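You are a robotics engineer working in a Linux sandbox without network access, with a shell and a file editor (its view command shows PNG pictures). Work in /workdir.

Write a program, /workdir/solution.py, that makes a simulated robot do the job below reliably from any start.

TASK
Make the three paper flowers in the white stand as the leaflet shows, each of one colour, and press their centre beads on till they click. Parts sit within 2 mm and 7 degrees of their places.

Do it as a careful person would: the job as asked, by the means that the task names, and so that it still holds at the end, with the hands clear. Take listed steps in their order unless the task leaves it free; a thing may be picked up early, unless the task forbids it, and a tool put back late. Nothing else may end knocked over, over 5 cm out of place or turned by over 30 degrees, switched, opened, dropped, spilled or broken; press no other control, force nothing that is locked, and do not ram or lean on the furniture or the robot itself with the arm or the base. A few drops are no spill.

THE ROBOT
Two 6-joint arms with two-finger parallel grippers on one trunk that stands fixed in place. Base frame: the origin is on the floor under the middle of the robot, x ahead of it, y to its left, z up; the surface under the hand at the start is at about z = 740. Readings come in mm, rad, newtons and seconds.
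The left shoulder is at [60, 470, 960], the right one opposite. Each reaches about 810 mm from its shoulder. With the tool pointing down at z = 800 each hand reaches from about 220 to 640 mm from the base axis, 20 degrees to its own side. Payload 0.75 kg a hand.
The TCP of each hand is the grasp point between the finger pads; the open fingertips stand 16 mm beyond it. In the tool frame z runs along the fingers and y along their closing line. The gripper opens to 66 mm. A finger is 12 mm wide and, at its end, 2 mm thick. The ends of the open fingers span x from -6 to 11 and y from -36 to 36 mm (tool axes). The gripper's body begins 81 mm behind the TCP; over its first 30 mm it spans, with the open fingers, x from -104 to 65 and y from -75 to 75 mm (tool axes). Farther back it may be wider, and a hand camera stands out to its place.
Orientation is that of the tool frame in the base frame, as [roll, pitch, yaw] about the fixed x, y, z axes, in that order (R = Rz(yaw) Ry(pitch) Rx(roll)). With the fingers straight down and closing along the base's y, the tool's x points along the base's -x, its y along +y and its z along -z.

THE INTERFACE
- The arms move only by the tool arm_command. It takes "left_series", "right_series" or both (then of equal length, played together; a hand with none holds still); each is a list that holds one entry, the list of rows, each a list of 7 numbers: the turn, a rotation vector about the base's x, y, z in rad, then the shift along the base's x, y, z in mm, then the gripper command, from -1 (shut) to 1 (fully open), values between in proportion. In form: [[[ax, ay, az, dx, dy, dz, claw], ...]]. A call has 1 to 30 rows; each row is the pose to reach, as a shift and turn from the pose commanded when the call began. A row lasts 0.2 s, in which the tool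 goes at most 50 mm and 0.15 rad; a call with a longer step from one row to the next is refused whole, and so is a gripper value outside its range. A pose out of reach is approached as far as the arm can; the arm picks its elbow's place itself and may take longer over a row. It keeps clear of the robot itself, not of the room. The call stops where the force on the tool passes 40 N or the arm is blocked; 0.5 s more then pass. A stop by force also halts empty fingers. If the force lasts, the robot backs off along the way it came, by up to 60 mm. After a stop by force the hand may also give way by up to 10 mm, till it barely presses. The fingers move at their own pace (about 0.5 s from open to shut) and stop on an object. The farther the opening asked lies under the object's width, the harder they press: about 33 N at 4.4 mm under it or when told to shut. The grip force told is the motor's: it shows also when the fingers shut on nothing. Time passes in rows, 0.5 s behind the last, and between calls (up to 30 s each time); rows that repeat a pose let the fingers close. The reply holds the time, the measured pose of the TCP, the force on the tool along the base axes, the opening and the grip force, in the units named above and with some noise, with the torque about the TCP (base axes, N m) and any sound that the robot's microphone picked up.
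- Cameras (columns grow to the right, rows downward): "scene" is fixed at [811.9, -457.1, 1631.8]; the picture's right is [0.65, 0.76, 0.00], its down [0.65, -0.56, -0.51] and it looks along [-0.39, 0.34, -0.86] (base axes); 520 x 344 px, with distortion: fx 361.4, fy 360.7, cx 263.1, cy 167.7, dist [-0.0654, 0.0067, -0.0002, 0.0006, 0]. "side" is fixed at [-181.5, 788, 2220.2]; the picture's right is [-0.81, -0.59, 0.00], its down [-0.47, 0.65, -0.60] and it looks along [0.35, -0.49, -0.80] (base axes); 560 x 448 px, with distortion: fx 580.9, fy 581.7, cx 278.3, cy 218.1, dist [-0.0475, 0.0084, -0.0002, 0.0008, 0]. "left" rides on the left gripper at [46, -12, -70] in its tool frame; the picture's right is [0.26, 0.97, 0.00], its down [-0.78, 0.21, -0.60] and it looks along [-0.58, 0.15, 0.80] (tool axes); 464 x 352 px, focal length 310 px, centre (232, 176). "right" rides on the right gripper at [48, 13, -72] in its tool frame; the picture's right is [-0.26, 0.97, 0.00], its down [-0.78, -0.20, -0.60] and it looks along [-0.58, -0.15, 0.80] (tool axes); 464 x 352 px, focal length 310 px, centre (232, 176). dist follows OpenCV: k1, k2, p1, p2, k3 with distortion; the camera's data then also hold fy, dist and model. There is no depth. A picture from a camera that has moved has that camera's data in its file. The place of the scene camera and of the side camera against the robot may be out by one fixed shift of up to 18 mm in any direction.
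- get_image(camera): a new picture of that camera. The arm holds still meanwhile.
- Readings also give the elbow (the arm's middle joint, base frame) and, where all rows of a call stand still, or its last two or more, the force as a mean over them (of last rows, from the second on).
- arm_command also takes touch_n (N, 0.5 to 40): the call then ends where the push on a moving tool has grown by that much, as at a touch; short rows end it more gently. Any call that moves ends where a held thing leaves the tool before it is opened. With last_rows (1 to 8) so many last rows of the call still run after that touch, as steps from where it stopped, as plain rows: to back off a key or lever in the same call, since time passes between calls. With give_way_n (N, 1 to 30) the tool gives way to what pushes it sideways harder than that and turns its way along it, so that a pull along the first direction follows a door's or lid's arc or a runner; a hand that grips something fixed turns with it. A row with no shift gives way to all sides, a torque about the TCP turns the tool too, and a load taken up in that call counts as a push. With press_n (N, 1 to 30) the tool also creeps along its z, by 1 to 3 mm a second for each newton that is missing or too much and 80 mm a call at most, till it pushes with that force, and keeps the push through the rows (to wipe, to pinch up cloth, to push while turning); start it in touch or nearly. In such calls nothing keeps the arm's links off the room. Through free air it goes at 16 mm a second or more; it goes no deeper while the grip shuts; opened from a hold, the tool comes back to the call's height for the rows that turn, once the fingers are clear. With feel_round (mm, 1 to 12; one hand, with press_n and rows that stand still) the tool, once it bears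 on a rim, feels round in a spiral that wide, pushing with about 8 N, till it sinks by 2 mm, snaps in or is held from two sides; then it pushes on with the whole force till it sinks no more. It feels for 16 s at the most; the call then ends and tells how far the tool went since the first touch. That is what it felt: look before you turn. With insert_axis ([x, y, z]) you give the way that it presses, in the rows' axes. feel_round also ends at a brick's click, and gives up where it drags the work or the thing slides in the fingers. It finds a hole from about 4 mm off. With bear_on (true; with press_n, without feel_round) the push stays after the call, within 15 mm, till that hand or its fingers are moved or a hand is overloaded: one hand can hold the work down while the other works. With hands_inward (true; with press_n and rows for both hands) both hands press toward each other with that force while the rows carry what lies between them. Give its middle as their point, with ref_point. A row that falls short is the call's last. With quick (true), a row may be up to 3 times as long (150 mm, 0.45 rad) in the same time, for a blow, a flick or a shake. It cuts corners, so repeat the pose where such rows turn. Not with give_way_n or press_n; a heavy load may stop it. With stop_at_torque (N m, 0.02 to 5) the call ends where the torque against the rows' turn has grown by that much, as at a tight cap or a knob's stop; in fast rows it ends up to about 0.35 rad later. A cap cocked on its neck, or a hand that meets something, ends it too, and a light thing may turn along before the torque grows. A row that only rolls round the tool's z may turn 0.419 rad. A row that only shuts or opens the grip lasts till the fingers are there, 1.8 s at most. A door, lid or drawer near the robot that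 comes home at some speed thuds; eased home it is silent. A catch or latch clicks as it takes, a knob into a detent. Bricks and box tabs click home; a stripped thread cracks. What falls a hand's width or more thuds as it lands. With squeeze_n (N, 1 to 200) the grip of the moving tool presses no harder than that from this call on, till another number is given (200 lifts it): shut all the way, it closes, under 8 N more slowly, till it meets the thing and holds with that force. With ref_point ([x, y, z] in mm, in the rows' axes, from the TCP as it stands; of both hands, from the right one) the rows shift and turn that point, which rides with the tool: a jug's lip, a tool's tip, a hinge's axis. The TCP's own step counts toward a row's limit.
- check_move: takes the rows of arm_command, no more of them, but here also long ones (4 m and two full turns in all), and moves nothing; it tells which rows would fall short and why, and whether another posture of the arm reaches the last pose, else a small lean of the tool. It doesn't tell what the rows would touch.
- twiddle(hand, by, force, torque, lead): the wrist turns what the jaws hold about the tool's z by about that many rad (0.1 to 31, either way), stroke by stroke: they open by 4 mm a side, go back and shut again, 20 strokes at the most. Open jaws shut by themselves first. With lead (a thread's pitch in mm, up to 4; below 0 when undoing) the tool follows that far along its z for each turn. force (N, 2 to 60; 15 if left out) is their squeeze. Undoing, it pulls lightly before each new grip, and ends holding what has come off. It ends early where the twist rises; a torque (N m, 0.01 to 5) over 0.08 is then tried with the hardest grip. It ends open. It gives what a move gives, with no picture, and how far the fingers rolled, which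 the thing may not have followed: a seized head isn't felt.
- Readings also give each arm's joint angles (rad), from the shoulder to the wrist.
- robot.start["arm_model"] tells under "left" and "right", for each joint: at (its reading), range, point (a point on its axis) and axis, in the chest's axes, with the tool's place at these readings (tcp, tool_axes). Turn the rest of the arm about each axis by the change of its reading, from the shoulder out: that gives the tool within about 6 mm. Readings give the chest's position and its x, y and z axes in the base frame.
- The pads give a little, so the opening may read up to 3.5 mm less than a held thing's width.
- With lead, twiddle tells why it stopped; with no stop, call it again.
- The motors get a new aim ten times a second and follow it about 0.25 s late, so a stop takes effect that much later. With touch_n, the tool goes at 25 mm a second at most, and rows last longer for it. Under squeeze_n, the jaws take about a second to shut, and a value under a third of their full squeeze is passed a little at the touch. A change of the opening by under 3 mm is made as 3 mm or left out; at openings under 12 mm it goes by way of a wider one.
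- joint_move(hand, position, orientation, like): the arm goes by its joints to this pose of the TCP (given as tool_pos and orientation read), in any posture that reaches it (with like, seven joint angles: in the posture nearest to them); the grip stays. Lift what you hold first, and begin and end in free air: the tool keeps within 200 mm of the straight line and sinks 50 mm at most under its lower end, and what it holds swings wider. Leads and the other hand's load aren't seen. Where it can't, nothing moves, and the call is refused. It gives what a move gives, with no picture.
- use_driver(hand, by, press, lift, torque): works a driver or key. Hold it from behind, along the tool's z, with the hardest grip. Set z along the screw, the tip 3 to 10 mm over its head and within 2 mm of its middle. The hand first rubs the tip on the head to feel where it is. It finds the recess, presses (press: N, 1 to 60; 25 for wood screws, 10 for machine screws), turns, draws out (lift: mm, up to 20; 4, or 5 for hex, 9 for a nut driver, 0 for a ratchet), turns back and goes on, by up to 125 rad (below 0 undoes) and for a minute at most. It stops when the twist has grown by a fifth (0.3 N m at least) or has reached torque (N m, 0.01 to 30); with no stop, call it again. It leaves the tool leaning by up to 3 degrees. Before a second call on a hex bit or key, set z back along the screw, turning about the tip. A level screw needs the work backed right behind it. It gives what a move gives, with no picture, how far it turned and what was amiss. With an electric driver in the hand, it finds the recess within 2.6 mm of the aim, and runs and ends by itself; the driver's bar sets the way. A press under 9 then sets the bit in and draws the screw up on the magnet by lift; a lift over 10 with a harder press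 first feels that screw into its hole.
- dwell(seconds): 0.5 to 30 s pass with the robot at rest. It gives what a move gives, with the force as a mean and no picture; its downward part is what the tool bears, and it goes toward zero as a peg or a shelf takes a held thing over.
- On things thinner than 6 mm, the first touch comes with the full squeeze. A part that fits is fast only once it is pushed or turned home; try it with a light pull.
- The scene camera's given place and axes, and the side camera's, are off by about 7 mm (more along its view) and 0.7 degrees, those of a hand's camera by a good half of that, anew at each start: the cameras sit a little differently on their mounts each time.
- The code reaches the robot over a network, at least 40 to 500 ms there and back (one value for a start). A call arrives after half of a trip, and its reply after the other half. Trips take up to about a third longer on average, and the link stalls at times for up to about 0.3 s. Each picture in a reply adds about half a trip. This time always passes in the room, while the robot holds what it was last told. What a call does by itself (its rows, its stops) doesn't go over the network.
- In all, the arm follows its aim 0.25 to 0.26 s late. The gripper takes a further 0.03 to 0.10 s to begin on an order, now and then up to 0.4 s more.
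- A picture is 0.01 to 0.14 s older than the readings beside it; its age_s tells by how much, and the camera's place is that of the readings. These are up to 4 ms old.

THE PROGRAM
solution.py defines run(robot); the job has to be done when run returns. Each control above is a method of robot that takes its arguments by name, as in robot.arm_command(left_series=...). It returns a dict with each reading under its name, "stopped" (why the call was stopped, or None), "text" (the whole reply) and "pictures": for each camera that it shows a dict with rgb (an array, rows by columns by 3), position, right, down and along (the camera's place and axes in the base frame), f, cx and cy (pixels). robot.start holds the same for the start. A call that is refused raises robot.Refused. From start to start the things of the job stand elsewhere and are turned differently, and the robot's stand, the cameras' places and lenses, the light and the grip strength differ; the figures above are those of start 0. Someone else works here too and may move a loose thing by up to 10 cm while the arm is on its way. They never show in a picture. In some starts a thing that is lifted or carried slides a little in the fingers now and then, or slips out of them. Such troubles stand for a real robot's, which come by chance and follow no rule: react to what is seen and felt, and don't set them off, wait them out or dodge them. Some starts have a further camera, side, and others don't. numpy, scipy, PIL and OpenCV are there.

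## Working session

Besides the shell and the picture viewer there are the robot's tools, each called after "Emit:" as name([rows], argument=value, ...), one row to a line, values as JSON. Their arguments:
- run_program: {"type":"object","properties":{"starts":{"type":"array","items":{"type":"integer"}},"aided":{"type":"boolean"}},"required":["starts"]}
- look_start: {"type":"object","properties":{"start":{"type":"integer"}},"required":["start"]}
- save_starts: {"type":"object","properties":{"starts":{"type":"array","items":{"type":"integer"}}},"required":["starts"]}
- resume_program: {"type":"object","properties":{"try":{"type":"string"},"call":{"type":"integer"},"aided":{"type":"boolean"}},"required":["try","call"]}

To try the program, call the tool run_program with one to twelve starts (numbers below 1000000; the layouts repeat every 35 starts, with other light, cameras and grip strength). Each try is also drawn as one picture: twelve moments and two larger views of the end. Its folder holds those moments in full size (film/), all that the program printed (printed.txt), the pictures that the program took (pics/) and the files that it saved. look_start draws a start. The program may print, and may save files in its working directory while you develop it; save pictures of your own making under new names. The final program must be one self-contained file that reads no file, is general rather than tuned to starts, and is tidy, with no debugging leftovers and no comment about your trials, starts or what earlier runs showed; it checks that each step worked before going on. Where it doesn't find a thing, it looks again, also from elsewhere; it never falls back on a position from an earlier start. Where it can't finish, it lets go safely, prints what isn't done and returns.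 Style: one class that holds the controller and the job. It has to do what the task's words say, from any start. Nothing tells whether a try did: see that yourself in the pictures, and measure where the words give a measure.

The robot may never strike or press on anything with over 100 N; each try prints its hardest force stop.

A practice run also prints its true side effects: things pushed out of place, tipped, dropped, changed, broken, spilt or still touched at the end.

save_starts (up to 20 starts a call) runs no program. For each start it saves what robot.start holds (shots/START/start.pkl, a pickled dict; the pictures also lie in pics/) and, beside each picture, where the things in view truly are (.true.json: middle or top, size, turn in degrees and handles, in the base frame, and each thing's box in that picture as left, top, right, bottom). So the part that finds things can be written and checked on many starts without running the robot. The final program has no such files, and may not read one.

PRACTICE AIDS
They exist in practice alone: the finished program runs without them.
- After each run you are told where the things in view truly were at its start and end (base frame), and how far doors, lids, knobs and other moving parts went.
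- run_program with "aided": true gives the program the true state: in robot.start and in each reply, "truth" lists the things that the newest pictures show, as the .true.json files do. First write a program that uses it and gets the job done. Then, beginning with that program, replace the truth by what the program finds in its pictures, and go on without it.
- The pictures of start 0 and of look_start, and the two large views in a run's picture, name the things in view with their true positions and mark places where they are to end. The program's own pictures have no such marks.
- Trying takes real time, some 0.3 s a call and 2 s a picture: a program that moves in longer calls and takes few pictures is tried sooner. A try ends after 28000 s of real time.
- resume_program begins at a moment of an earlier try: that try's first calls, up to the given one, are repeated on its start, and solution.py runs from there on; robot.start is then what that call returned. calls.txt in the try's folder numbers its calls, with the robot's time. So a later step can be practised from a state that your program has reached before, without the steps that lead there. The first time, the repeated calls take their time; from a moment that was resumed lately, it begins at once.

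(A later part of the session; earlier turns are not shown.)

Emit:
run_program(starts=[40,41,42,43,44,45,46,47,48,49,50,51])

```text
start 40: the program ran to its end; ended at 2314 s after 777 calls; force stops 0; side effects: none; picture: runs/031_start40/film.png
truly, at the start (base frame, mm): white flower stand middle [483.0, -32.0, 763.0], turned -5.0 degrees; moss card middle [332.0, -300.0, 757.0], turned -90.0 degrees; flower stem middle [535.0, -385.0, 811.0], turned -90.0 degrees; leaf collar middle [584.0, -180.0, 750.0], turned 69.0 degrees; large petal cup middle [440.0, 250.0, 754.0], turned -90.0 degrees; middle petal cup middle [574.0, 350.0, 754.0], turned 54.0 degrees; small petal cup middle [545.0, 75.0, 746.0], turned -175.0 degrees; flower stem middle [465.0, -385.0, 811.0], turned -90.0 degrees; leaf collar middle [465.0, -300.0, 752.0], turned -90.0 degrees; large petal cup middle [735.0, 286.0, 746.0], turned -178.0 degrees; middle petal cup middle [452.0, 142.0, 754.0], turned -63.0 degrees; small petal cup middle [352.0, 250.0, 754.0], turned -45.0 degrees; flower stem middle [395.0, -385.0, 811.0], turned -90.0 degrees; leaf collar middle [461.0, -159.0, 745.0], turned 42.0 degrees; large petal cup middle [317.0, 173.0, 754.0], turned -40.0 degrees; middle petal cup middle [528.0, 250.0, 754.0], turned -51.0 degrees
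truly, at the end (base frame, mm): white flower stand middle [483.0, -32.0, 763.0], turned -5.0 degrees; moss card middle [483.0, -32.0, 785.0], turned -6.0 degrees; flower stem middle [483.0, -32.0, 829.0], turned 81.0 degrees; leaf collar middle [553.0, -38.0, 852.0], turned 144.0 degrees; large petal cup middle [413.0, -26.0, 861.0], turned -6.0 degrees; middle petal cup middle [574.0, 350.0, 754.0], turned 54.0 degrees; small petal cup middle [545.0, 75.0, 746.0], turned -175.0 degrees; flower stem middle [552.0, -38.0, 811.0], turned 85.0 degrees; leaf collar middle [413.0, -25.0, 852.0], turned 24.0 degrees; large petal cup middle [795.0, 217.0, 746.0], turned 180.0 degrees; middle petal cup middle [452.0, 142.0, 754.0], turned -63.0 degrees; small petal cup middle [352.0, 250.0, 754.0], turned -45.0 degrees; flower stem middle [413.0, -26.0, 811.0], turned -21.0 degrees; leaf collar middle [482.0, -32.0, 870.0], turned 25.0 degrees; large petal cup middle [553.0, -39.0, 861.0], turned 55.0 degrees; middle petal cup middle [528.0, 250.0, 754.0], turned -51.0 degrees
Trouble: the large cup isn't where it was.
Trouble: a yellow large cup isn't seen.
Traceback (most recent call last):
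calls 777 pics 278 clock 2313.7 real s 4636 cpu 1086

start 41: the program ran to its end; ended at 2050 s after 1060 calls; force stops 0; side effects: none; picture: runs/031_start41/film.png
truly, at the start (base frame, mm): white flower stand middle [433.0, 22.0, 763.0], turned -88.0 degrees; moss card middle [332.0, -250.0, 757.0], turned -90.0 degrees; flower stem middle [535.0, -335.0, 811.0], turned -90.0 degrees; leaf collar middle [551.0, -81.0, 744.0], turned -90.0 degrees; large petal cup middle [423.0, 368.0, 754.0], turned 162.0 degrees; middle petal cup middle [327.0, 409.0, 754.0], turned 171.0 degrees; small petal cup middle [572.0, 133.0, 746.0], turned 156.0 degrees; flower stem middle [465.0, -335.0, 811.0], turned -90.0 degrees; leaf collar middle [465.0, -250.0, 752.0], turned -90.0 degrees; large petal cup middle [642.0, 325.0, 746.0], turned 107.0 degrees; middle petal cup middle [300.0, 220.0, 754.0], turned 161.0 degrees; small petal cup middle [348.0, 310.0, 754.0], turned -47.0 degrees; flower stem middle [395.0, -335.0, 811.0], turned -90.0 degrees; leaf collar middle [333.0, -56.0, 744.0], turned 62.0 degrees; large petal cup middle [320.0, 110.0, 746.0], turned 19.0 degrees; middle petal cup middle [524.0, 306.0, 754.0], turned -53.0 degrees
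truly, at the end (base frame, mm): white flower stand middle [432.0, 21.0, 763.0], turned -89.0 degrees; moss card middle [433.0, 22.0, 785.0], turned 91.0 degrees; flower stem middle [432.0, 22.0, 829.0], turned -14.0 degrees; leaf collar middle [434.0, -48.0, 852.0], turned -61.0 degrees; large petal cup middle [430.0, 92.0, 861.0], turned 91.0 degrees; middle petal cup middle [430.0, 91.0, 864.0], turned 60.0 degrees; small petal cup middle [431.0, 92.0, 867.0], turned 148.0 degrees; flower stem middle [433.0, -49.0, 811.0], turned -34.0 degrees; leaf collar middle [432.0, 23.0, 870.0], turned 2.0 degrees; large petal cup middle [432.0, 23.0, 879.0], turned 92.0 degrees; middle petal cup middle [432.0, 22.0, 882.0], turned -117.0 degrees; small petal cup middle [432.0, 22.0, 885.0], turned 83.0 degrees; flower stem middle [430.0, 91.0, 811.0], turned 5.0 degrees; leaf collar middle [430.0, 92.0, 852.0], turned 1.0 degrees; large petal cup middle [433.0, -48.0, 861.0], turned -30.0 degrees; middle petal cup middle [433.0, -48.0, 864.0], turned 119.0 degrees
Trouble: the fingers missed the bead.
Trouble: the fingers missed the bead.
Trouble: the right arm stopped (stopped in row 2 (right hand): the held thing left the tool; the commanded pos
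The three flowers are made.
calls 1060 pics 222 clock 2049.4 real s 4318 cpu 124

start 42: the program ran to its end; ended at 2266 s after 1268 calls; force stops 5, the hardest at 45 N; side effects: none; picture: runs/031_start42/film.png
truly, at the start (base frame, mm): white flower stand middle [415.0, -24.0, 763.0], turned -158.0 degrees; moss card middle [382.0, -300.0, 757.0], turned -90.0 degrees; flower stem middle [585.0, -385.0, 811.0], turned -90.0 degrees; leaf collar middle [749.0, -329.0, 744.0], turned -81.0 degrees; large petal cup middle [499.0, 250.0, 754.0], turned -87.0 degrees; middle petal cup middle [381.0, 349.0, 754.0], turned -139.0 degrees; small petal cup middle [613.0, 192.0, 754.0], turned 103.0 degrees; flower stem middle [515.0, -385.0, 811.0], turned -90.0 degrees; leaf collar middle [515.0, -300.0, 752.0], turned -90.0 degrees; large petal cup middle [582.0, 337.0, 754.0], turned -76.0 degrees; middle petal cup middle [498.0, 132.0, 754.0], turned -66.0 degrees; small petal cup middle [411.0, 245.0, 754.0], turned -42.0 degrees; flower stem middle [445.0, -385.0, 811.0], turned -90.0 degrees; leaf collar middle [462.0, -207.0, 752.0], turned 67.0 degrees; large petal cup middle [354.0, 134.0, 749.0], turned 89.0 degrees; middle petal cup middle [587.0, 255.0, 754.0], turned -48.0 degrees
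truly, at the end (base frame, mm): white flower stand middle [415.0, -23.0, 763.0], turned -158.0 degrees; moss card middle [416.0, -22.0, 785.0], turned 22.0 degrees; flower stem middle [416.0, -23.0, 829.0], turned 85.0 degrees; leaf collar middle [415.0, -23.0, 870.0], turned -8.0 degrees; large petal cup middle [481.0, 3.0, 861.0], turned -38.0 degrees; middle petal cup middle [481.0, 3.0, 864.0], turned -7.0 degrees; small petal cup middle [481.0, 3.0, 867.0], turned 128.0 degrees; flower stem middle [351.0, -50.0, 811.0], turned -53.0 degrees; leaf collar middle [481.0, 3.0, 852.0], turned -8.0 degrees; large petal cup middle [462.0, -63.0, 754.0], turned -101.0 degrees; middle petal cup middle [447.0, -97.0, 747.0], turned -78.0 degrees; small petal cup middle [416.0, -23.0, 879.0], turned 143.0 degrees; flower stem middle [480.0, 4.0, 811.0], turned 2.0 degrees; leaf collar middle [352.0, -49.0, 852.0], turned 51.0 degrees; large petal cup middle [351.0, -50.0, 861.0], turned -98.0 degrees; middle petal cup middle [351.0, -49.0, 864.0], turned -68.0 degrees
Trouble: the collar isn't where it was.
Trouble: the collar isn't where it was.
Trouble: the collar isn't where it was.
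Traceback (most recent call last):
calls 1268 pics 328 clock 2266.5 real s 4545 cpu 323

start 43: the program ran to its end; ended at 2234 s after 876 calls; force stops 0; side effects: none; picture: runs/031_start43/film.png
truly, at the start (base frame, mm): white flower stand middle [497.0, -19.0, 763.0], turned 70.0 degrees; moss card middle [382.0, -300.0, 757.0], turned -90.0 degrees; flower stem middle [585.0, -385.0, 811.0], turned -90.0 degrees; leaf collar middle [637.0, -299.0, 749.0], turned -20.0 degrees; large petal cup middle [387.0, 171.0, 755.0], turned -103.0 degrees; middle petal cup middle [380.0, 358.0, 754.0], turned -90.0 degrees; small petal cup middle [635.0, 164.0, 751.0], turned -92.0 degrees; flower stem middle [515.0, -385.0, 811.0], turned -90.0 degrees; leaf collar middle [516.0, -257.0, 752.0], turned -105.0 degrees; large petal cup middle [738.0, 305.0, 746.0], turned 156.0 degrees; middle petal cup middle [505.0, 141.0, 754.0], turned -39.0 degrees; small petal cup middle [402.0, 250.0, 754.0], turned -45.0 degrees; flower stem middle [445.0, -385.0, 811.0], turned -90.0 degrees; leaf collar middle [374.0, -135.0, 744.0], turned 25.0 degrees; large petal cup middle [340.0, 66.0, 746.0], turned -151.0 degrees; middle petal cup middle [578.0, 250.0, 754.0], turned -51.0 degrees
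truly, at the end (base frame, mm): white flower stand middle [497.0, -20.0, 763.0], turned 70.0 degrees; moss card middle [497.0, -20.0, 785.0], turned 70.0 degrees; flower stem middle [497.0, -20.0, 829.0], turned -20.0 degrees; leaf collar middle [497.0, -19.0, 870.0], turned 99.0 degrees; large petal cup middle [352.0, -40.0, 746.0], turned -120.0 degrees; middle petal cup middle [350.0, 296.0, 746.0], turned -70.0 degrees; small petal cup middle [629.0, 163.0, 746.0], turned -91.0 degrees; flower stem middle [473.0, -85.0, 811.0], turned -36.0 degrees; leaf collar middle [472.0, -85.0, 852.0], turned -141.0 degrees; large petal cup middle [497.0, -20.0, 879.0], turned 130.0 degrees; middle petal cup middle [521.0, 340.0, 746.0], turned 14.0 degrees; small petal cup middle [406.0, 158.0, 781.0], turned -26.0 degrees; flower stem middle [521.0, 46.0, 811.0], turned 25.0 degrees; leaf collar middle [521.0, 46.0, 852.0], turned 27.0 degrees; large petal cup middle [473.0, -85.0, 861.0], turned -170.0 degrees; middle petal cup middle [473.0, -85.0, 864.0], turned 40.0 degrees
Trouble: the middle cup isn't where it was.
Trouble: the middle cup isn't where it was.
Trouble: the middle cup isn't where it was.
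Traceback (most recent call last):
calls 876 pics 261 clock 2234.1 real s 4783 cpu 721

start 44: the program did not end by itself; ended at 1502 s after 786 calls; force stops 0; side effects: none; picture: runs/031_start44/film.png
truly, at the start (base frame, mm): white flower stand middle [428.0, -23.0, 763.0], turned 175.0 degrees; moss card middle [382.0, -300.0, 757.0], turned -90.0 degrees; flower stem middle [585.0, -385.0, 811.0], turned -90.0 degrees; leaf collar middle [754.0, -302.0, 744.0], turned -107.0 degrees; large petal cup middle [370.0, 154.0, 754.0], turned -143.0 degrees; middle petal cup middle [340.0, 354.0, 749.0], turned -147.0 degrees; small petal cup middle [684.0, 266.0, 746.0], turned -21.0 degrees; flower stem middle [515.0, -385.0, 811.0], turned -90.0 degrees; leaf collar middle [515.0, -300.0, 752.0], turned -90.0 degrees; large petal cup middle [578.0, 332.0, 754.0], turned -79.0 degrees; middle petal cup middle [355.0, 72.0, 746.0], turned 171.0 degrees; small petal cup middle [402.0, 250.0, 754.0], turned -45.0 degrees; flower stem middle [445.0, -385.0, 811.0], turned -90.0 degrees; leaf collar middle [455.0, -141.0, 744.0], turned 137.0 degrees; large petal cup middle [619.0, 67.0, 746.0], turned 107.0 degrees; middle petal cup middle [578.0, 250.0, 754.0], turned -51.0 degrees
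truly, at the end (base frame, mm): white flower stand middle [428.0, -23.0, 763.0], turned 175.0 degrees; moss card middle [429.0, -23.0, 785.0], turned -5.0 degrees; flower stem middle [428.0, -23.0, 829.0], turned -59.0 degrees; leaf collar middle [429.0, -24.0, 870.0], turned -35.0 degrees; large petal cup middle [358.0, -17.0, 861.0], turned -64.0 degrees; middle petal cup middle [358.0, -17.0, 864.0], turned -95.0 degrees; small petal cup middle [358.0, -17.0, 867.0], turned -63.0 degrees; flower stem middle [498.0, -29.0, 811.0], turned 87.0 degrees; leaf collar middle [358.0, -17.0, 852.0], turned 146.0 degrees; large petal cup middle [428.0, -23.0, 879.0], turned 175.0 degrees; middle petal cup middle [429.0, -23.0, 882.0], turned -94.0 degrees; small petal cup middle [428.0, -23.0, 885.0], turned 115.0 degrees; flower stem middle [358.0, -17.0, 811.0], turned 119.0 degrees; leaf collar middle [498.0, -28.0, 852.0], turned 25.0 degrees; large petal cup middle [498.0, -29.0, 861.0], turned 115.0 degrees; middle petal cup middle [498.0, -28.0, 864.0], turned -154.0 degrees

start 45: the program did not end by itself; ended at 1008 s after 507 calls; force stops 0; side effects: none; picture: runs/031_start45/film.png
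truly, at the start (base frame, mm): white flower stand middle [481.0, 64.0, 763.0], turned 66.0 degrees; moss card middle [332.0, -200.0, 757.0], turned -90.0 degrees; flower stem middle [535.0, -285.0, 811.0], turned -90.0 degrees; leaf collar middle [578.0, -213.0, 752.0], turned 120.0 degrees; large petal cup middle [440.0, 350.0, 754.0], turned -90.0 degrees; middle petal cup middle [316.0, 424.0, 754.0], turned 124.0 degrees; small petal cup middle [530.0, 228.0, 754.0], turned 173.0 degrees; flower stem middle [465.0, -285.0, 811.0], turned -90.0 degrees; leaf collar middle [488.0, -193.0, 752.0], turned -94.0 degrees; large petal cup middle [592.0, 439.0, 749.0], turned 178.0 degrees; middle petal cup middle [304.0, 156.0, 746.0], turned 111.0 degrees; small petal cup middle [352.0, 350.0, 754.0], turned -45.0 degrees; flower stem middle [395.0, -285.0, 811.0], turned -90.0 degrees; leaf collar middle [395.0, -200.0, 752.0], turned -90.0 degrees; large petal cup middle [419.0, 266.0, 755.0], turned 116.0 degrees; middle petal cup middle [528.0, 350.0, 754.0], turned -51.0 degrees
truly, at the end (base frame, mm): white flower stand middle [479.0, 62.0, 763.0], turned 65.0 degrees; moss card middle [479.0, 62.0, 785.0], turned 65.0 degrees; flower stem middle [478.0, 62.0, 829.0], turned -24.0 degrees; leaf collar middle [449.0, -1.0, 852.0], turned 163.0 degrees; large petal cup middle [509.0, 126.0, 861.0], turned 7.0 degrees; middle petal cup middle [509.0, 126.0, 864.0], turned -144.0 degrees; small petal cup middle [529.0, 228.0, 754.0], turned 173.0 degrees; flower stem middle [449.0, -2.0, 811.0], turned -11.0 degrees; leaf collar middle [479.0, 62.0, 870.0], turned 36.0 degrees; large petal cup middle [479.0, 62.0, 879.0], turned 126.0 degrees; middle petal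 cup middle [304.0, 156.0, 746.0], turned 111.0 degrees; small petal cup middle [352.0, 350.0, 754.0], turned -45.0 degrees; flower stem middle [508.0, 125.0, 811.0], turned 21.0 degrees; leaf collar middle [508.0, 126.0, 852.0], turned -22.0 degrees; large petal cup middle [449.0, -2.0, 861.0], turned -175.0 degrees; middle petal cup middle [556.0, 171.0, 746.0], turned 163.0 degrees

start 46: the program ran to its end; ended at 2200 s after 1145 calls; force stops 0; side effects: none; picture: runs/031_start46/film.png
truly, at the start (base frame, mm): white flower stand middle [412.0, 3.0, 763.0], turned -172.0 degrees; moss card middle [339.0, -253.0, 757.0], turned -89.0 degrees; flower stem middle [543.0, -335.0, 811.0], turned -89.0 degrees; leaf collar middle [581.0, -249.0, 752.0], turned -158.0 degrees; large petal cup middle [440.0, 300.0, 754.0], turned -90.0 degrees; middle petal cup middle [331.0, 412.0, 754.0], turned 55.0 degrees; small petal cup middle [563.0, 390.0, 754.0], turned -5.0 degrees; flower stem middle [473.0, -336.0, 811.0], turned -89.0 degrees; leaf collar middle [458.0, -238.0, 752.0], turned -137.0 degrees; large petal cup middle [621.0, 253.0, 746.0], turned 164.0 degrees; middle petal cup middle [413.0, 239.0, 754.0], turned 177.0 degrees; small petal cup middle [352.0, 300.0, 754.0], turned -45.0 degrees; flower stem middle [403.0, -337.0, 811.0], turned -89.0 degrees; leaf collar middle [456.0, -120.0, 749.0], turned -179.0 degrees; large petal cup middle [337.0, 215.0, 755.0], turned -77.0 degrees; middle petal cup middle [528.0, 300.0, 754.0], turned -51.0 degrees
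truly, at the end (base frame, mm): white flower stand middle [412.0, 3.0, 763.0], turned -172.0 degrees; moss card middle [412.0, 3.0, 785.0], turned 7.0 degrees; flower stem middle [412.0, 3.0, 829.0], turned 98.0 degrees; leaf collar middle [412.0, 3.0, 870.0], turned -143.0 degrees; large petal cup middle [482.0, 13.0, 861.0], turned -83.0 degrees; middle petal cup middle [482.0, 13.0, 864.0], turned -129.0 degrees; small petal cup middle [481.0, 13.0, 867.0], turned -49.0 degrees; flower stem middle [342.0, -7.0, 811.0], turned 128.0 degrees; leaf collar middle [343.0, -7.0, 852.0], turned 98.0 degrees; large petal cup middle [412.0, 3.0, 879.0], turned 128.0 degrees; middle petal cup middle [411.0, 3.0, 882.0], turned -142.0 degrees; small petal cup middle [412.0, 3.0, 885.0], turned 68.0 degrees; flower stem middle [481.0, 13.0, 811.0], turned -49.0 degrees; leaf collar middle [482.0, 13.0, 852.0], turned 70.0 degrees; large petal cup middle [343.0, -7.0, 861.0], turned -113.0 degrees; middle petal cup middle [343.0, -7.0, 864.0], turned 98.0 degrees
Trouble: the bead missed the pin.
Trouble: the bead isn't where it was.
Trouble: the bead isn't where it was.
Traceback (most recent call last):
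calls 1145 pics 279 clock 2200.3 real s 4596 cpu 295

start 47: the program ran to its end; ended at 1970 s after 1080 calls; force stops 0; side effects: none; picture: runs/031_start47/film.png
truly, at the start (base frame, mm): white flower stand middle [436.0, -79.0, 763.0], turned 43.0 degrees; moss card middle [332.0, -350.0, 757.0], turned -90.0 degrees; flower stem middle [535.0, -435.0, 811.0], turned -90.0 degrees; leaf collar middle [715.0, -424.0, 744.0], turned 82.0 degrees; large petal cup middle [448.0, 204.0, 754.0], turned -89.0 degrees; middle petal cup middle [319.0, 309.0, 754.0], turned 133.0 degrees; small petal cup middle [680.0, 240.0, 746.0], turned -97.0 degrees; flower stem middle [465.0, -435.0, 811.0], turned -90.0 degrees; leaf collar middle [587.0, -158.0, 744.0], turned -20.0 degrees; large petal cup middle [535.0, 287.0, 754.0], turned -78.0 degrees; middle petal cup middle [463.0, 91.0, 754.0], turned 13.0 degrees; small petal cup middle [360.0, 203.0, 754.0], turned -44.0 degrees; flower stem middle [395.0, -435.0, 811.0], turned -90.0 degrees; leaf collar middle [395.0, -350.0, 752.0], turned -90.0 degrees; large petal cup middle [323.0, 112.0, 754.0], turned 36.0 degrees; middle petal cup middle [536.0, 205.0, 754.0], turned -50.0 degrees
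truly, at the end (base frame, mm): white flower stand middle [437.0, -79.0, 763.0], turned 43.0 degrees; moss card middle [437.0, -80.0, 785.0], turned -137.0 degrees; flower stem middle [488.0, -32.0, 811.0], turned -60.0 degrees; leaf collar middle [437.0, -78.0, 870.0], turned 73.0 degrees; large petal cup middle [488.0, -32.0, 861.0], turned -18.0 degrees; middle petal cup middle [487.0, -32.0, 864.0], turned -108.0 degrees; small petal cup middle [488.0, -32.0, 867.0], turned -135.0 degrees; flower stem middle [385.0, -127.0, 811.0], turned -63.0 degrees; leaf collar middle [385.0, -127.0, 852.0], turned -48.0 degrees; large petal cup middle [437.0, -78.0, 879.0], turned -17.0 degrees; middle petal cup middle [437.0, -78.0, 882.0], turned 73.0 degrees; small petal cup middle [437.0, -78.0, 885.0], turned 41.0 degrees; flower stem middle [437.0, -79.0, 829.0], turned -110.0 degrees; leaf collar middle [488.0, -33.0, 852.0], turned 73.0 degrees; large petal cup middle [385.0, -127.0, 861.0], turned 161.0 degrees; middle petal cup middle [385.0, -127.0, 864.0], turned 13.0 degrees
Trouble: the right arm stopped (stopped in row 1 (right hand): the held thing left the tool; the commanded pos
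Trouble: the fingers missed the bead.
Trouble: the right arm stopped (stopped in row 2 (right hand): the held thing left the tool; the commanded pos
The three flowers are made.
calls 1080 pics 231 clock 1969.7 real s 4279 cpu 130

start 48: the program ran to its end; ended at 1707 s after 830 calls; force stops 0; side effects: none; picture: runs/031_start48/film.png
truly, at the start (base frame, mm): white flower stand middle [480.0, -75.0, 763.0], turned -90.0 degrees; moss card middle [371.0, -353.0, 757.0], turned -90.0 degrees; flower stem middle [575.0, -437.0, 811.0], turned -90.0 degrees; leaf collar middle [571.0, -322.0, 752.0], turned 96.0 degrees; large petal cup middle [488.0, 244.0, 754.0], turned -19.0 degrees; middle petal cup middle [402.0, 282.0, 754.0], turned -73.0 degrees; small petal cup middle [668.0, 231.0, 746.0], turned 179.0 degrees; flower stem middle [505.0, -437.0, 811.0], turned -90.0 degrees; leaf collar middle [463.0, -295.0, 752.0], turned -23.0 degrees; large petal cup middle [619.0, 109.0, 754.0], turned 67.0 degrees; middle petal cup middle [584.0, 9.0, 746.0], turned 145.0 degrees; small petal cup middle [402.0, 200.0, 754.0], turned -45.0 degrees; flower stem middle [435.0, -438.0, 811.0], turned -90.0 degrees; leaf collar middle [617.0, -157.0, 744.0], turned 92.0 degrees; large petal cup middle [430.0, 84.0, 754.0], turned -169.0 degrees; middle petal cup middle [578.0, 200.0, 754.0], turned -51.0 degrees
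truly, at the end (base frame, mm): white flower stand middle [480.0, -75.0, 763.0], turned -90.0 degrees; moss card middle [481.0, -74.0, 785.0], turned 90.0 degrees; flower stem middle [480.0, -75.0, 829.0], turned 176.0 degrees; leaf collar middle [480.0, -146.0, 852.0], turned -115.0 degrees; large petal cup middle [480.0, -5.0, 861.0], turned -89.0 degrees; middle petal cup middle [480.0, -5.0, 864.0], turned 69.0 degrees; small petal cup middle [480.0, -5.0, 867.0], turned -143.0 degrees; flower stem middle [480.0, -145.0, 811.0], turned -50.0 degrees; leaf collar middle [480.0, -5.0, 852.0], turned -59.0 degrees; large petal cup middle [479.0, -75.0, 879.0], turned 30.0 degrees; middle petal cup middle [584.0, 9.0, 746.0], turned 145.0 degrees; small petal cup middle [402.0, 200.0, 754.0], turned -45.0 degrees; flower stem middle [480.0, -5.0, 811.0], turned 10.0 degrees; leaf collar middle [481.0, -75.0, 870.0], turned 120.0 degrees; large petal cup middle [480.0, -146.0, 861.0], turned -87.0 degrees; middle petal cup middle [480.0, -146.0, 864.0], turned -116.0 degrees
Trouble: the right arm stopped (stopped in row 1 (right hand): the held thing left the tool; the commanded pos
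Trouble: the right arm stopped (stopped in row 2 (right hand): the held thing left the tool; the commanded pos
Trouble: the right arm stopped (stopped in row 2 (right hand): the held thing left the tool; the commanded pos
calls 830 pics 184 clock 1707.2 real s 3667 cpu 377
Not done: the middle cup of the yellow flower.

start 49: the program ran to its end; ended at 1778 s after 930 calls; force stops 0; side effects: none; picture: runs/031_start49/film.png
truly, at the start (base frame, mm): white flower stand middle [466.0, 80.0, 763.0], turned -24.0 degrees; moss card middle [332.0, -200.0, 757.0], turned -90.0 degrees; flower stem middle [535.0, -285.0, 811.0], turned -90.0 degrees; leaf collar middle [698.0, -227.0, 744.0], turned 96.0 degrees; large petal cup middle [441.0, 371.0, 755.0], turned -95.0 degrees; middle petal cup middle [308.0, 427.0, 754.0], turned -17.0 degrees; small petal cup middle [525.0, 243.0, 754.0], turned 27.0 degrees; flower stem middle [465.0, -285.0, 811.0], turned -90.0 degrees; leaf collar middle [459.0, -40.0, 744.0], turned 170.0 degrees; large petal cup middle [528.0, 432.0, 754.0], turned -79.0 degrees; middle petal cup middle [391.0, 276.0, 754.0], turned 38.0 degrees; small petal cup middle [352.0, 350.0, 754.0], turned -45.0 degrees; flower stem middle [395.0, -285.0, 811.0], turned -90.0 degrees; leaf collar middle [483.0, -166.0, 752.0], turned -31.0 degrees; large petal cup middle [311.0, 254.0, 754.0], turned 153.0 degrees; middle petal cup middle [528.0, 350.0, 754.0], turned -51.0 degrees
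truly, at the end (base frame, mm): white flower stand middle [465.0, 79.0, 763.0], turned -23.0 degrees; moss card middle [466.0, 79.0, 785.0], turned -23.0 degrees; flower stem middle [465.0, 79.0, 829.0], turned 51.0 degrees; leaf collar middle [465.0, 79.0, 870.0], turned 126.0 degrees; large petal cup middle [401.0, 106.0, 861.0], turned 156.0 degrees; middle petal cup middle [401.0, 107.0, 864.0], turned -174.0 degrees; small petal cup middle [401.0, 107.0, 867.0], turned 35.0 degrees; flower stem middle [530.0, 52.0, 811.0], turned 3.0 degrees; leaf collar middle [530.0, 52.0, 852.0], turned -177.0 degrees; large petal cup middle [466.0, 79.0, 879.0], turned -84.0 degrees; middle petal cup middle [466.0, 78.0, 882.0], turned 126.0 degrees; small petal cup middle [466.0, 79.0, 885.0], turned 156.0 degrees; flower stem middle [401.0, 107.0, 811.0], turned 7.0 degrees; leaf collar middle [401.0, 107.0, 852.0], turned -115.0 degrees; large petal cup middle [530.0, 52.0, 861.0], turned -87.0 degrees; middle petal cup middle [530.0, 52.0, 864.0], turned -177.0 degrees
Trouble: the left arm stopped (stopped in row 2 (left hand): the held thing left the tool; the commanded pose 
Trouble: the bead missed the pin.
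Trouble: the bead missed the pin.
The three flowers are made.
calls 930 pics 201 clock 1777.9 real s 3797 cpu 137

start 50: the program ran to its end; ended at 1981 s after 1006 calls; force stops 0; side effects: none; picture: runs/031_start50/film.png
truly, at the start (base frame, mm): white flower stand middle [492.0, -53.0, 763.0], turned -157.0 degrees; moss card middle [382.0, -300.0, 757.0], turned -90.0 degrees; flower stem middle [585.0, -385.0, 811.0], turned -90.0 degrees; leaf collar middle [676.0, -337.0, 744.0], turned 23.0 degrees; large petal cup middle [494.0, 251.0, 754.0], turned -88.0 degrees; middle petal cup middle [421.0, 357.0, 754.0], turned -39.0 degrees; small petal cup middle [647.0, 189.0, 748.0], turned -91.0 degrees; flower stem middle [515.0, -385.0, 811.0], turned -90.0 degrees; leaf collar middle [515.0, -300.0, 752.0], turned -90.0 degrees; large petal cup middle [580.0, 336.0, 754.0], turned -77.0 degrees; middle petal cup middle [536.0, 185.0, 754.0], turned -73.0 degrees; small petal cup middle [406.0, 249.0, 754.0], turned -43.0 degrees; flower stem middle [445.0, -385.0, 811.0], turned -90.0 degrees; leaf collar middle [445.0, -300.0, 752.0], turned -90.0 degrees; large petal cup middle [341.0, 113.0, 748.0], turned 169.0 degrees; middle petal cup middle [582.0, 254.0, 754.0], turned -49.0 degrees
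truly, at the end (base frame, mm): white flower stand middle [488.0, -54.0, 763.0], turned -157.0 degrees; moss card middle [489.0, -55.0, 785.0], turned 23.0 degrees; flower stem middle [488.0, -55.0, 829.0], turned -82.0 degrees; leaf collar middle [489.0, -54.0, 870.0], turned 53.0 degrees; large petal cup middle [553.0, -27.0, 861.0], turned 142.0 degrees; middle petal cup middle [553.0, -27.0, 864.0], turned 174.0 degrees; small petal cup middle [553.0, -27.0, 867.0], turned -157.0 degrees; flower stem middle [424.0, -82.0, 811.0], turned -53.0 degrees; leaf collar middle [424.0, -81.0, 852.0], turned -128.0 degrees; large petal cup middle [489.0, -54.0, 879.0], turned 143.0 degrees; middle petal cup middle [489.0, -55.0, 882.0], turned -8.0 degrees; small petal cup middle [489.0, -55.0, 885.0], turned 22.0 degrees; flower stem middle [553.0, -28.0, 811.0], turned 8.0 degrees; leaf collar middle [553.0, -27.0, 852.0], turned 113.0 degrees; large petal cup middle [424.0, -81.0, 861.0], turned -98.0 degrees; middle petal cup middle [424.0, -81.0, 864.0], turned -8.0 degrees
Trouble: the right arm stopped (stopped in row 1 (right hand): the held thing left the tool; the commanded pos
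Trouble: the fingers missed the bead.
Trouble: the right arm stopped (stopped in row 2 (right hand): the held thing left the tool; the commanded pos
The three flowers are made.
calls 1006 pics 208 clock 1980.4 real s 4227 cpu 169

start 51: the program did not end by itself; ended at 1378 s after 706 calls; force stops 0; side effects: none; picture: runs/031_start51/film.png
truly, at the start (base frame, mm): white flower stand middle [414.0, 78.0, 763.0], turned 81.0 degrees; moss card middle [382.0, -200.0, 757.0], turned -90.0 degrees; flower stem middle [585.0, -285.0, 811.0], turned -90.0 degrees; leaf collar middle [705.0, -223.0, 744.0], turned 82.0 degrees; large petal cup middle [490.0, 350.0, 754.0], turned -90.0 degrees; middle petal cup middle [432.0, 460.0, 754.0], turned 78.0 degrees; small petal cup middle [649.0, 231.0, 746.0], turned 167.0 degrees; flower stem middle [515.0, -285.0, 811.0], turned -90.0 degrees; leaf collar middle [515.0, -200.0, 752.0], turned -90.0 degrees; large petal cup middle [578.0, 432.0, 754.0], turned -79.0 degrees; middle petal cup middle [490.0, 268.0, 754.0], turned -62.0 degrees; small petal cup middle [402.0, 350.0, 754.0], turned -45.0 degrees; flower stem middle [445.0, -285.0, 811.0], turned -90.0 degrees; leaf collar middle [445.0, -200.0, 752.0], turned -90.0 degrees; large petal cup middle [393.0, 243.0, 754.0], turned -9.0 degrees; middle petal cup middle [578.0, 350.0, 754.0], turned -51.0 degrees
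truly, at the end (base frame, mm): white flower stand middle [414.0, 77.0, 763.0], turned 81.0 degrees; moss card middle [414.0, 77.0, 787.0], turned 80.0 degrees; flower stem middle [415.0, 77.0, 829.0], turned -174.0 degrees; leaf collar middle [414.0, 78.0, 870.0], turned 110.0 degrees; large petal cup middle [426.0, 147.0, 861.0], turned -156.0 degrees; middle petal cup middle [426.0, 146.0, 864.0], turned 114.0 degrees; small petal cup middle [426.0, 147.0, 867.0], turned 144.0 degrees; flower stem middle [403.0, 9.0, 811.0], turned -37.0 degrees; leaf collar middle [403.0, 9.0, 852.0], turned -129.0 degrees; large petal cup middle [415.0, 78.0, 879.0], turned -99.0 degrees; middle petal cup middle [414.0, 77.0, 882.0], turned 110.0 degrees; small petal cup middle [415.0, 77.0, 885.0], turned 20.0 degrees; flower stem middle [426.0, 147.0, 811.0], turned 23.0 degrees; leaf collar middle [426.0, 147.0, 852.0], turned 173.0 degrees; large petal cup middle [402.0, 9.0, 861.0], turned 20.0 degrees; middle petal cup middle [403.0, 9.0, 864.0], turned -70.0 degrees
```

```bash
cd /workdir; for s in 40 41 42 43 44 45 46 47 48 49 50 51; do echo "$s: $(grep -h -E "^(Trouble|== call|A .* left|Traceback|The three)" runs/031_start$s/trace.txt | awk '/^== call/{c=$3" "$6" "substr($7,1,2); next} {sub(/Trouble: /,""); sub(/\(stopped in row [0-9]* \([a-z]* hand\): the held thing left the tool.*/,"LEFT"); sub(/the (left|right) arm stopped /,""); if($0 !~ /^A /) print "["c"] "substr($0,1,42)}' | head -14 | tr '\n' ' ')"; echo; done; tail -3 runs/031_start4[45]/printed.txt runs/031_start51/printed.txt
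```

```text
40: [338 large ye] the large cup isn't where it was. [343 large ye] a yellow large cup isn't seen. [688 large ye] Traceback (most recent call last): 

41: [160 collar pi] the collar isn't where it was. [348 large ye] the large cup missed the pin. [627 bead pi] LEFT [718 bead pu] LEFT [725 bead pu] LEFT [737 bead pu] LEFT [754 bead pu] LEFT [821 bead pu] LEFT [906 bead ye] LEFT [906 bead ye] LEFT [916 bead ye] the fingers missed the bead. [935 bead ye] LEFT [945 bead ye] the fingers missed the bead. [963 bead ye] LEFT 

42: [372 middle pi] the middle cup isn't where it was. [456 middle ye] the middle cup isn't on the pin. [507 small pi] the small cup isn't where it was. [524 small pi] the small cup missed the pin. [650 bead pi] the bead missed the pin. [689 bead pi] LEFT [715 bead pi] LEFT [773 bead pu] LEFT [868 bead ye] the fingers don't get round the bead. [882 bead ye] (stopped in row 5 (right hand): the force  [889 bead ye] (stopped in row 5 (right hand): the force  [906 bead ye] (stopped in row 5 (right hand): the force  [912 bead ye] (stopped in row 5 (right hand): the force  [919 bead ye] (stopped in row 5 (right hand): the force  

43: [288 large pi] the stand isn't where it was. [306 large pi] the large cup sits badly in the fingers. [320 large pi] the stand isn't where it was. [338 large pi] the stand isn't where it was. [356 large pi] the stand isn't where it was. [391 large pi] the stand isn't where it was. [408 large pi] the stand isn't where it was. [426 large pi] the stand isn't where it was. [460 large pi] the stand isn't where it was. [477 large pi] the stand isn't where it was. [496 large pi] the stand isn't where it was. [527 large pi] the stand isn't where it was. [545 large pi] the stand isn't where it was. [571 large pu] the fingers don't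 get round the large cup. 

44: [331 large ye] the large cup missed the pin. [450 middle ye] the middle cup missed the pin. [675 bead pi] LEFT [699 bead pi] LEFT [709 bead pi] LEFT [746 bead pi] LEFT [754 bead pi] LEFT 

45: [269 collar ye] the collar missed the pin. [289 collar ye] the collar missed the pin. [475 middle pu] LEFT [492 middle pu] no grasp is found for a purple middle cup. [495 middle pu] no grasp is found for a purple middle cup. [498 middle pu] no grasp is found for a purple middle cup. 

46: [251 collar ye] LEFT [393 middle pi] the middle cup isn't where it was. [447 middle pu] the middle cup isn't where it was. [488 middle ye] the middle cup isn't where it was. [496 middle ye] the fingers don't get round the middle cup [541 small pi] the small cup isn't where it was. [549 small pi] the small cup isn't where it was. [562 small pi] the small cup sits badly in the fingers. [605 small pu] the small cup isn't where it was. [657 small ye] the small cup isn't where it was. [741 bead pi] the bead isn't where it was. [744 bead pi] the bead isn't where it was. [747 bead pi] the bead isn't where it was. [760 bead pi] the bead isn't where it was. 

47: [97 stem pi] the stand isn't where it was. [115 stem pi] the stem missed its hole. [257 stem ye] the stem missed its hole. [790 bead pi] the bead missed the pin. [964 bead ye] the bead missed the pin. [1000 bead ye] LEFT [1010 bead ye] the fingers missed the bead. [1030 bead ye] LEFT [1077 bead ye] The three flowers are made. 

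48: [446 middle ye] the fingers don't get round the middle cup [457 middle ye] no grasp is found for a yellow middle cup. [460 middle ye] no grasp is found for a yellow middle cup. [463 middle ye] there is no way to push the middle cup fre [466 middle ye] no grasp is found for a yellow middle cup. [469 middle ye] no grasp is found for a yellow middle cup. [472 middle ye] no grasp is found for a yellow middle cup. [475 middle ye] there is no way to push the middle cup fre [478 middle ye] no grasp is found for a yellow middle cup. [481 middle ye] no grasp is found for a yellow middle cup. [484 middle ye] no grasp is found for a yellow middle cup. [487 middle ye] there is no way to push the middle cup fre [490 middle ye] no grasp is found for a yellow middle cup. [493 middle ye] no grasp is found for a yellow middle cup. 

49: [45 card No] LEFT [313 large pi] the large cup isn't where it was. [592 small ye] LEFT [746 bead pu] LEFT [843 bead ye] the bead missed the pin. [863 bead ye] the bead missed the pin. [927 bead ye] The three flowers are made. 

50: [234 collar pu] the collar missed the pin. [394 large ye] the large cup missed the pin. [442 middle pi] the middle cup isn't where it was. [493 middle pu] the middle cup missed the pin. [550 middle ye] the middle cup missed the pin. [568 middle ye] the middle cup missed the pin. [614 small pi] the small cup sits badly in the fingers. [763 bead pi] LEFT [874 bead ye] the fingers missed the bead. [964 bead ye] LEFT [1003 bead ye] The three flowers are made. 

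51: [385 large ye] the large cup missed the pin. 
tail: option used in invalid context -- 3
```

```bash
cd /workdir && for s in 44 45 51; do echo "-- $s"; ls runs/031_start$s | tr '\n' ' '; tail -n 3 runs/031_start$s/printed.txt; tail -n 4 runs/031_start$s/trace.txt | cut -c1-150; tail -n 2 runs/031_start$s/calls.txt | cut -c1-150; done; free -m; cat /sys/fs/cgroup/memory.max /sys/fs/cgroup/memory.peak /sys/fs/cgroup/memory.events 2>/dev/null; du -sh runs/031_start41/*.pkl
```

```text
-- 44
calls.txt film film.png pics printed.txt solution.py trace.txt    pic 170 call 786 right close_views
bead pink [0.1 1.  0. ] miss 0.09 True
bloom pink [-0.4 -0.2 -0.7] spin 0.6 miss 0.03
== call 786 t 1502 bead purple
785 1501.5 s arm_command
786 1501.8 s get_image
-- 45
calls.txt film film.png pics printed.txt solution.py trace.txt travel left 880 0.3 304
   pic 117 call 507 left views_of
loose purple [564. 168.] 745.0 middle 0.04 [561.0, 165.0, 754.7] tilt 2.0 az -119 yaw 102.1
== call 507 t 1008 middle purple
506 1007.7 s arm_command
507 1007.9 s get_image
-- 51
calls.txt film film.png pics printed.txt solution.py trace.txt    pic 153 call 704 right views_of
   pic 154 call 706 right views_of
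loose brown [ 482. -132.] 745.0 bead 0.013 [488.0, -125.4, 756.3] tilt 89.8 az -137 yaw 154.0
== call 706 t 1377 bead purple
705 1377.0 s arm_command
706 1377.3 s get_image
               total        used        free      shared  buff/cache   available
Mem:            3984         374        3041          13         809        3610
Swap:              0           0           0
23M	runs/031_start41/base.pkl
2.2M	runs/031_start41/log.pkl
205M	runs/031_start41/marks.pkl
46M	runs/031_start41/shots.pkl
```

```bash
cd /workdir && cat dev/seg.sh; dev/seg.sh 031_start41 600 770 | grep -v "   pic\|lowered\|travel\|score" | cut -c1-150
```

```text
#!/bin/bash
# seg.sh run from to : the trace between two calls
awk -v a=$2 -v b=$3 '/^== call/{on=($3>=a && $3<=b)} on' /workdir/runs/$1/trace.txt | grep -v "^travel" | cut -c1-${W:-170}
== call 605 t 1229 bead pink
bead pink [ 0.1 -0.1  0. ] miss 0.06 False
bloom pink [-0.1 -1.  -0.3] spin 0.1 miss 0.03
take hold bead right [0.1 0.4 0.3] 7.8
take hold bead right [ 1.7 -0.1  0.1] 13.9
press 3 False [-0.2 -0.1  0.7] 13.4
press 6 False [ 0.8 -1.3  0.4] 13.4
press 9 False [ 1.8 -3.6 -0.3] 13.4
  [620] heard: snap
press 12 True [ 0.3 -3.6 -1.2] 13.4
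eased [-1.8  0.3 -0.4]
upright [-0.4 -0.3 -0. ]
== call 627 t 1261 bead pink
bead pink [-0.5  0.2 -0. ] miss 0.08 True
bloom pink [-0.6 -0.6 -0.5] spin 6.5 miss 0.03
  [636] stopped in row 2 (right hand): the held thing left the tool; the commanded pose is now the measured one
Trouble: the right arm stopped (stopped in row 2 (right hand): the held thing left the tool; the commanded pose is now the measured one).
== call 637 t 1280 bead pink
bead pink [0. 0. 0.] miss 9.00 True
bead pink [3.1 2.7 0. ] miss 0.02 True
bloom pink [0.  0.2 0.2] spin 9.1 miss 0.03
rim [32.3 10.9] 0.9
rim [ 2.6 25.8] 4.9
rim [12.5 21.7] 11.2
stand [429.6, 19.2, 787.0] tilt 0.0 az 0 yaw 90.8 True
take hold bead left [-1.3  1.4 -3. ] 13.9
upright [-1.  -0.5  0.2]
== call 665 t 1331 bead pink
bead pink [-1.4 -1.5  0. ] miss 0.03 True
bloom pink [-0.2  0.6 -0.1] spin 0.0 miss 0.03
== call 666 t 1331 bead purple
loose brown [ 536. -210.] 745.0 bead 0.012 [534.9, -218.0, 758.2] tilt 80.3 az 79 yaw -82.8
== call 671 t 1342 bead purple
plan bead right cost 10.9 take 2.0 grasp 20 relay
check bead [534.9, -218.2, 755.5] tilt 90.0 az 79 yaw 79.4 -> [535.8, -217.7, 755.5] tilt 90.0 az 79 yaw 79.4 0.0
shut bead right 14.1 miss [0.9 0.4 1. ] [538.6, -202.8, 767.4] tilt 20.0 az -101 yaw -100.6
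load bead moved [-0.1  0.1  0. ] turn [-0. -0. -0.] miss 0.006 shown 0.89 14.1
== call 681 t 1365 bead purple
put down [416.0, -296.0, 748.0] tilt 0.0 az 0 yaw 0.0 [415.9, -289.8, 771.2] tilt 47.0 az -90 yaw 90.0 9.0
== call 688 t 1381 bead purple
loose brown [ 416. -290.] 745.0 bead 0.011 [416.5, -290.7, 748.4] tilt 3.0 az 134 yaw 0.1
== call 692 t 1388 bead purple
plan bead right cost 1.2 take 0.1 grasp 0 direct
check bead [416.2, -290.3, 748.0] tilt 0.0 az 0 yaw 0.1 -> [416.4, -290.7, 748.0] tilt 0.0 az 0 yaw 0.1 0.002
shut bead right 14.3 miss [0.5 0.3 0.7] [423.0, -284.0, 770.4] tilt 30.0 az -135 yaw -134.9
load bead moved [-0.2 -0.7  0. ] turn [ 0.  0. -0.] miss 0.019 shown 0.83 14.3
== call 701 t 1407 bead purple
load bead moved [-0.   0.1  0. ] turn [-0.  0. -0.] miss 0.011 shown 0.84 14.3
sight [-0.1 -1.2  0. ]
load bead moved [ 0. -0.  0.] turn [-0. -0.  0.] miss 0.027 shown 0.84 14.3
== call 718 t 1439 bead purple
bead purple [ 0.4  0.  -0. ] miss 0.13 False
bloom purple [-0.1 -0.9 -0.9] spin 1.0 miss 0.03
  [724] stopped in row 2 (right hand): the held thing left the tool; the commanded pose is now the measured one
Trouble: the right arm stopped (stopped in row 2 (right hand): the held thing left the tool; the commanded pose is now the measured one).
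== call 725 t 1450 bead purple
bead purple [-0.5 -0.7 -0. ] miss 0.31 False
bead purple [-0.5 -0.4  0. ] miss 0.12 False
bloom purple [ 0.5 -0.5 -1.4] spin 0.6 miss 0.03
  [736] stopped in row 2 (right hand): the held thing left the tool; the commanded pose is now the measured one
Trouble: the right arm stopped (stopped in row 2 (right hand): the held thing left the tool; the commanded pose is now the measured one).
== call 737 t 1470 bead purple
bead purple [ 0.3 -0.5 -0. ] miss 0.41 False
bead purple [-0.  -0.2 -0. ] miss 0.13 False
bloom purple [ 0.2  0.  -1.4] spin 0.8 miss 0.03
take hold bead right [0.2 0.4 2.3] 0.0
  [753] stopped in row 2 (right hand): the held thing left the tool; the commanded pose is now the measured one
Trouble: the right arm stopped (stopped in row 2 (right hand): the held thing left the tool; the commanded pose is now the measured one).
== call 754 t 1501 bead purple
bead purple [-0.1 -0.3 -0. ] miss 0.44 False
bead purple [-0.2  0.3 -0. ] miss 0.12 False
bloom purple [-0.2 -0.3 -1.3] spin 0.0 miss 0.02
take hold bead right [0.1 1.1 2.4] 0.3
  [772] stopped in row 2 (right hand): the held thing left the tool; the commanded pose is now the measured one
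Trouble: the right arm stopped (stopped in row 2 (right hand): the held thing left the tool; the commanded pose is now the measured one).
```

```bash
cd /workdir && for s in 41 42 44 45 46 47 49 50 51; do grep -B12 "missed the pin" runs/031_start$s/trace.txt | grep "lowered\|^load\|missed\|^sight\|under" | awk -v s=$s '/missed/{print s" "$3" | "buf; buf=""; next} /lowered/{gsub(/  +/," "); sub(/ lowered /,""); buf=buf" "$0} /^load/{gsub(/  +/," "); buf=buf" "$0} /under/{buf=buf" "$0}' | cut -c1-330; done
```

```text
41 large |  7 [ 0.6 -0. 0.1] 4 [-0. -0.3 0.2] 2 [ 0.7 -0.6 -1.1] 0 [ 0.7 -0.5 0.9] -2 [ 2. -1.1 2.6] -4.5 [ 2. -1.1 3.2] load large moved [0.1 1. 1.8] turn [ 5.1 0.7 -0.4] miss 0.017 shown 0.91 54.7
42 small |  7 [-0.1 0. 1.3] 4 [-0.1 -0. -0.2] 2 [-0.2 0.5 -1.1] 0 [ 0.9 -0.5 1.4] -2 [ 1.3 -0.7 2.5] -4.5 [ 1.6 -1.1 3.2] load hidden
42 bead |  load bead moved [-0. 0. 0.] turn [-0. 0. 0.] miss 0.010 shown 0.81 14.2 7 [0.8 0.1 0.7] 4 [ 0.3 -0.4 1.1] 2 [ 0.7 -0.3 1.5] 0 [1.3 0.5 0.4] -2 [1.1 0.9 2.6] -4.5 [2.3 2.4 3.3] load bead moved [-0. 0.1 0. ] turn [ 0. 0. -0.] miss 0.005 shown 0.80 13.9
44 large |  7 [0.6 0.6 0.1] 4 [-0.4 0.5 -0.9] 2 [ 0.2 0.5 -0.5] 0 [ 0.6 -0.9 2. ] -2 [ 0.4 -0.9 1.7] -4.5 [ 0.4 -0.8 1.3] load large moved [-2.1 1.7 -5.7] turn [ 6.4 7.7 -2.4] miss 0.011 shown 0.95 54.7
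44 middle |  7 [0.4 0.2 0.2] 4 [0.2 0. 0.5] 2 [ 1.1 -0.2 1.5] 0 [ 1. -0.5 2.1] -2 [ 1.5 -1.4 2.3] -4.5 [ 2.2 -1.2 5. ] load hidden
45 collar |  7 [ 0.5 0.2 -0.8] 4 [-0.2 0.4 -0.2] 2 [-0.5 0. -0.4] 0 [ 0.1 -0. 0.4] -2 [0.4 0.4 2.1] -4.5 [0.6 0.9 4.9] load collar moved [ 0. -0. 0.] turn [-0. -0. 0.] miss 0.012 shown 0.32 53.5
45 collar |  7 [ 0.3 -0.8 0.4] 4 [-0.9 0.1 -0.5] 2 [-0.5 -0.3 -0.7] 0 [-0. 0. 1.] -2 [0.7 1.3 2.2] -4.5 [1.1 1.8 4.7] load collar moved [ 0. -0. -0.] turn [-0. -0. 0.] miss 0.010 shown 0.33 53.5
46 bead |  load bead moved [-0.1 -0. 0. ] turn [-0. 0. 0.] miss 0.008 shown 0.82 14.0 7 [-0. -0.2 -0.1] 4 [ 0. -0.2 -0.4] 2 [-0.4 0.3 1. ] 0 [0.9 0.9 1.2] -2 [1.3 1.4 2.6] -4.5 [2.5 2.1 4.2] load bead moved [-2. -0.5 4.2] turn [-1.1 10.7 0.2] miss 0.026 shown 0.61 14.0
46 bead |  load bead moved [-0.1 -0.4 0. ] turn [-0. -0. -0.] miss 0.021 shown 0.80 14.0 7 [-0.1 -0.5 -0.7] 4 [ 0.5 -0.4 1.7] 2 [0.5 1.4 1.8] 0 [0.5 1.2 3.7] load bead moved [0.2 0.5 0. ] turn [-0. 0. 0.] miss 0.023 shown 0.62 14.0
47 bead |  load bead moved [0. 0. 0.] turn [-0. 0. 0.] miss 0.005 shown 0.83 14.0 7 [ 0.4 0.1 -0.4] 4 [-0.2 -0.3 -0.8] 2 [-0.2 -0.3 1.2] 0 [ 1.1 0.7 -0. ] -2 [1.3 0.7 2. ] -4.5 [2.8 1.2 4.4] load bead moved [ 0.1 -0. 0. ] turn [-0. 0. -0.] miss 0.012 shown 0.83 14.0
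47 bead |  load bead moved [-0.1 -0.3 0. ] turn [-0. -0. -0.] miss 0.007 shown 0.82 14.0 7 [ 0.4 -0.3 0.3] 4 [-0.6 -1.2 -1.6] 2 [-0.6 -0.8 -1.4] 0 [ 1.1 -0.1 0.8] -2 [-0.6 -0.8 1.4] -4.5 [1.1 0.8 3.9] load bead moved [0. 0.3 0. ] turn [ 0. -0. -0.] miss 0.007 shown 0.83 14.0
49 bead |  load bead moved [-0.1 0. 0. ] turn [ 0. -0. 0.] miss 0.031 shown 0.81 14.1 7 [-0.5 0.1 0.3] 4 [-0.3 -0.3 0.7] 2 [ 0.6 -0.3 0.6] 0 [ 1.1 -1.1 2.2] -2 [ 1.9 -1. 2.9] -4.5 [ 3.7 -1.7 5.5] load bead moved [ 0.2 -0. 0. ] turn [ 0. -0. -0.1] miss 0.046 shown 0.81 14.1
49 bead |  load bead moved [-0.2 -0.1 0. ] turn [-0. 0. -0.] miss 0.037 shown 0.81 14.1 7 [-0.7 0.9 -2. ] 4 [-0.3 -0.1 -0.1] 2 [0. 0. 0.8] 0 [-0.2 -0.5 1.3] -2 [ 1.6 -2.1 2.8] -4.5 [ 2.5 -2.7 5.4] load bead moved [0.2 0.1 0. ] turn [-0. 0. 0.] miss 0.051 shown 0.81 14.1
50 collar |  load collar moved [-0.1 -0.1 2.7] turn [-1.1 2.6 0. ] miss 0.029 shown 0.91 53.5 7 [ 0.4 -0.2 -0.5] 4 [0.2 0.1 0.2] 2 [0.6 0. 0.3] 0 [0.9 1.1 2.2] -2 [1.9 1.9 4.1] load collar moved [ 0.2 -0. -0. ] turn [-0. -0. 0.] miss 0.019 shown 0.42 53.5
50 large |  7 [ 0.6 -0.4 1.9] 4 [ 0.2 0.4 -0.2] 2 [ 0.2 0.4 -0.5] 0 [ 0.7 -0. 2. ] -2 [ 1.3 -0.3 2.8] -4.5 [ 2.3 -1.3 5.1] load large moved [-0. -0. 0.] turn [-0. 0. 0.] miss 0.019 shown 0.92 54.9
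50 middle |  7 [ 0.5 -0. -0.3] 4 [-0.1 0.1 -0.9] 2 [0.4 0.3 0.4] 0 [-0. 0.3 -0.5] -2 [0.2 0.3 1.9] -4.5 [ 0.8 -1.3 4.7] load hidden
50 middle |  load middle moved [ 0.3 -0.2 0. ] turn [-0. -0. 0.6] miss 0.029 shown 0.93 42.3 7 [ 0. 0.1 -0.4] 4 [ 0. -0.4 0.8] 2 [ 0. 0.3 -0.4] 0 [-0.6 -0.6 -1. ] -2 [ 0.7 -1.8 4.6] load hidden
50 middle |  7 [-0.2 -0.1 0.2] 4 [-0.4 0.2 -0.2] 2 [-0.2 -0.5 1.3] 0 [-0.2 -0.4 0.7] -2 [ 0.5 -1.7 3.1] -4.5 [ 1.4 -2. 4.1] load hidden
51 large |  7 [0.1 0.1 0.2] 4 [ 0.3 -0.1 1. ] 2 [ 0. -0.3 -0.2] 0 [-0.1 -0.6 1.7] -2 [ 1. -3.2 2.6] -4.5 [ 0.4 -0.5 -0.6] load large moved [-0.1 3.1 5.9] turn [10. 0.9 0.3] miss 0.016 shown 0.90 53.1
```

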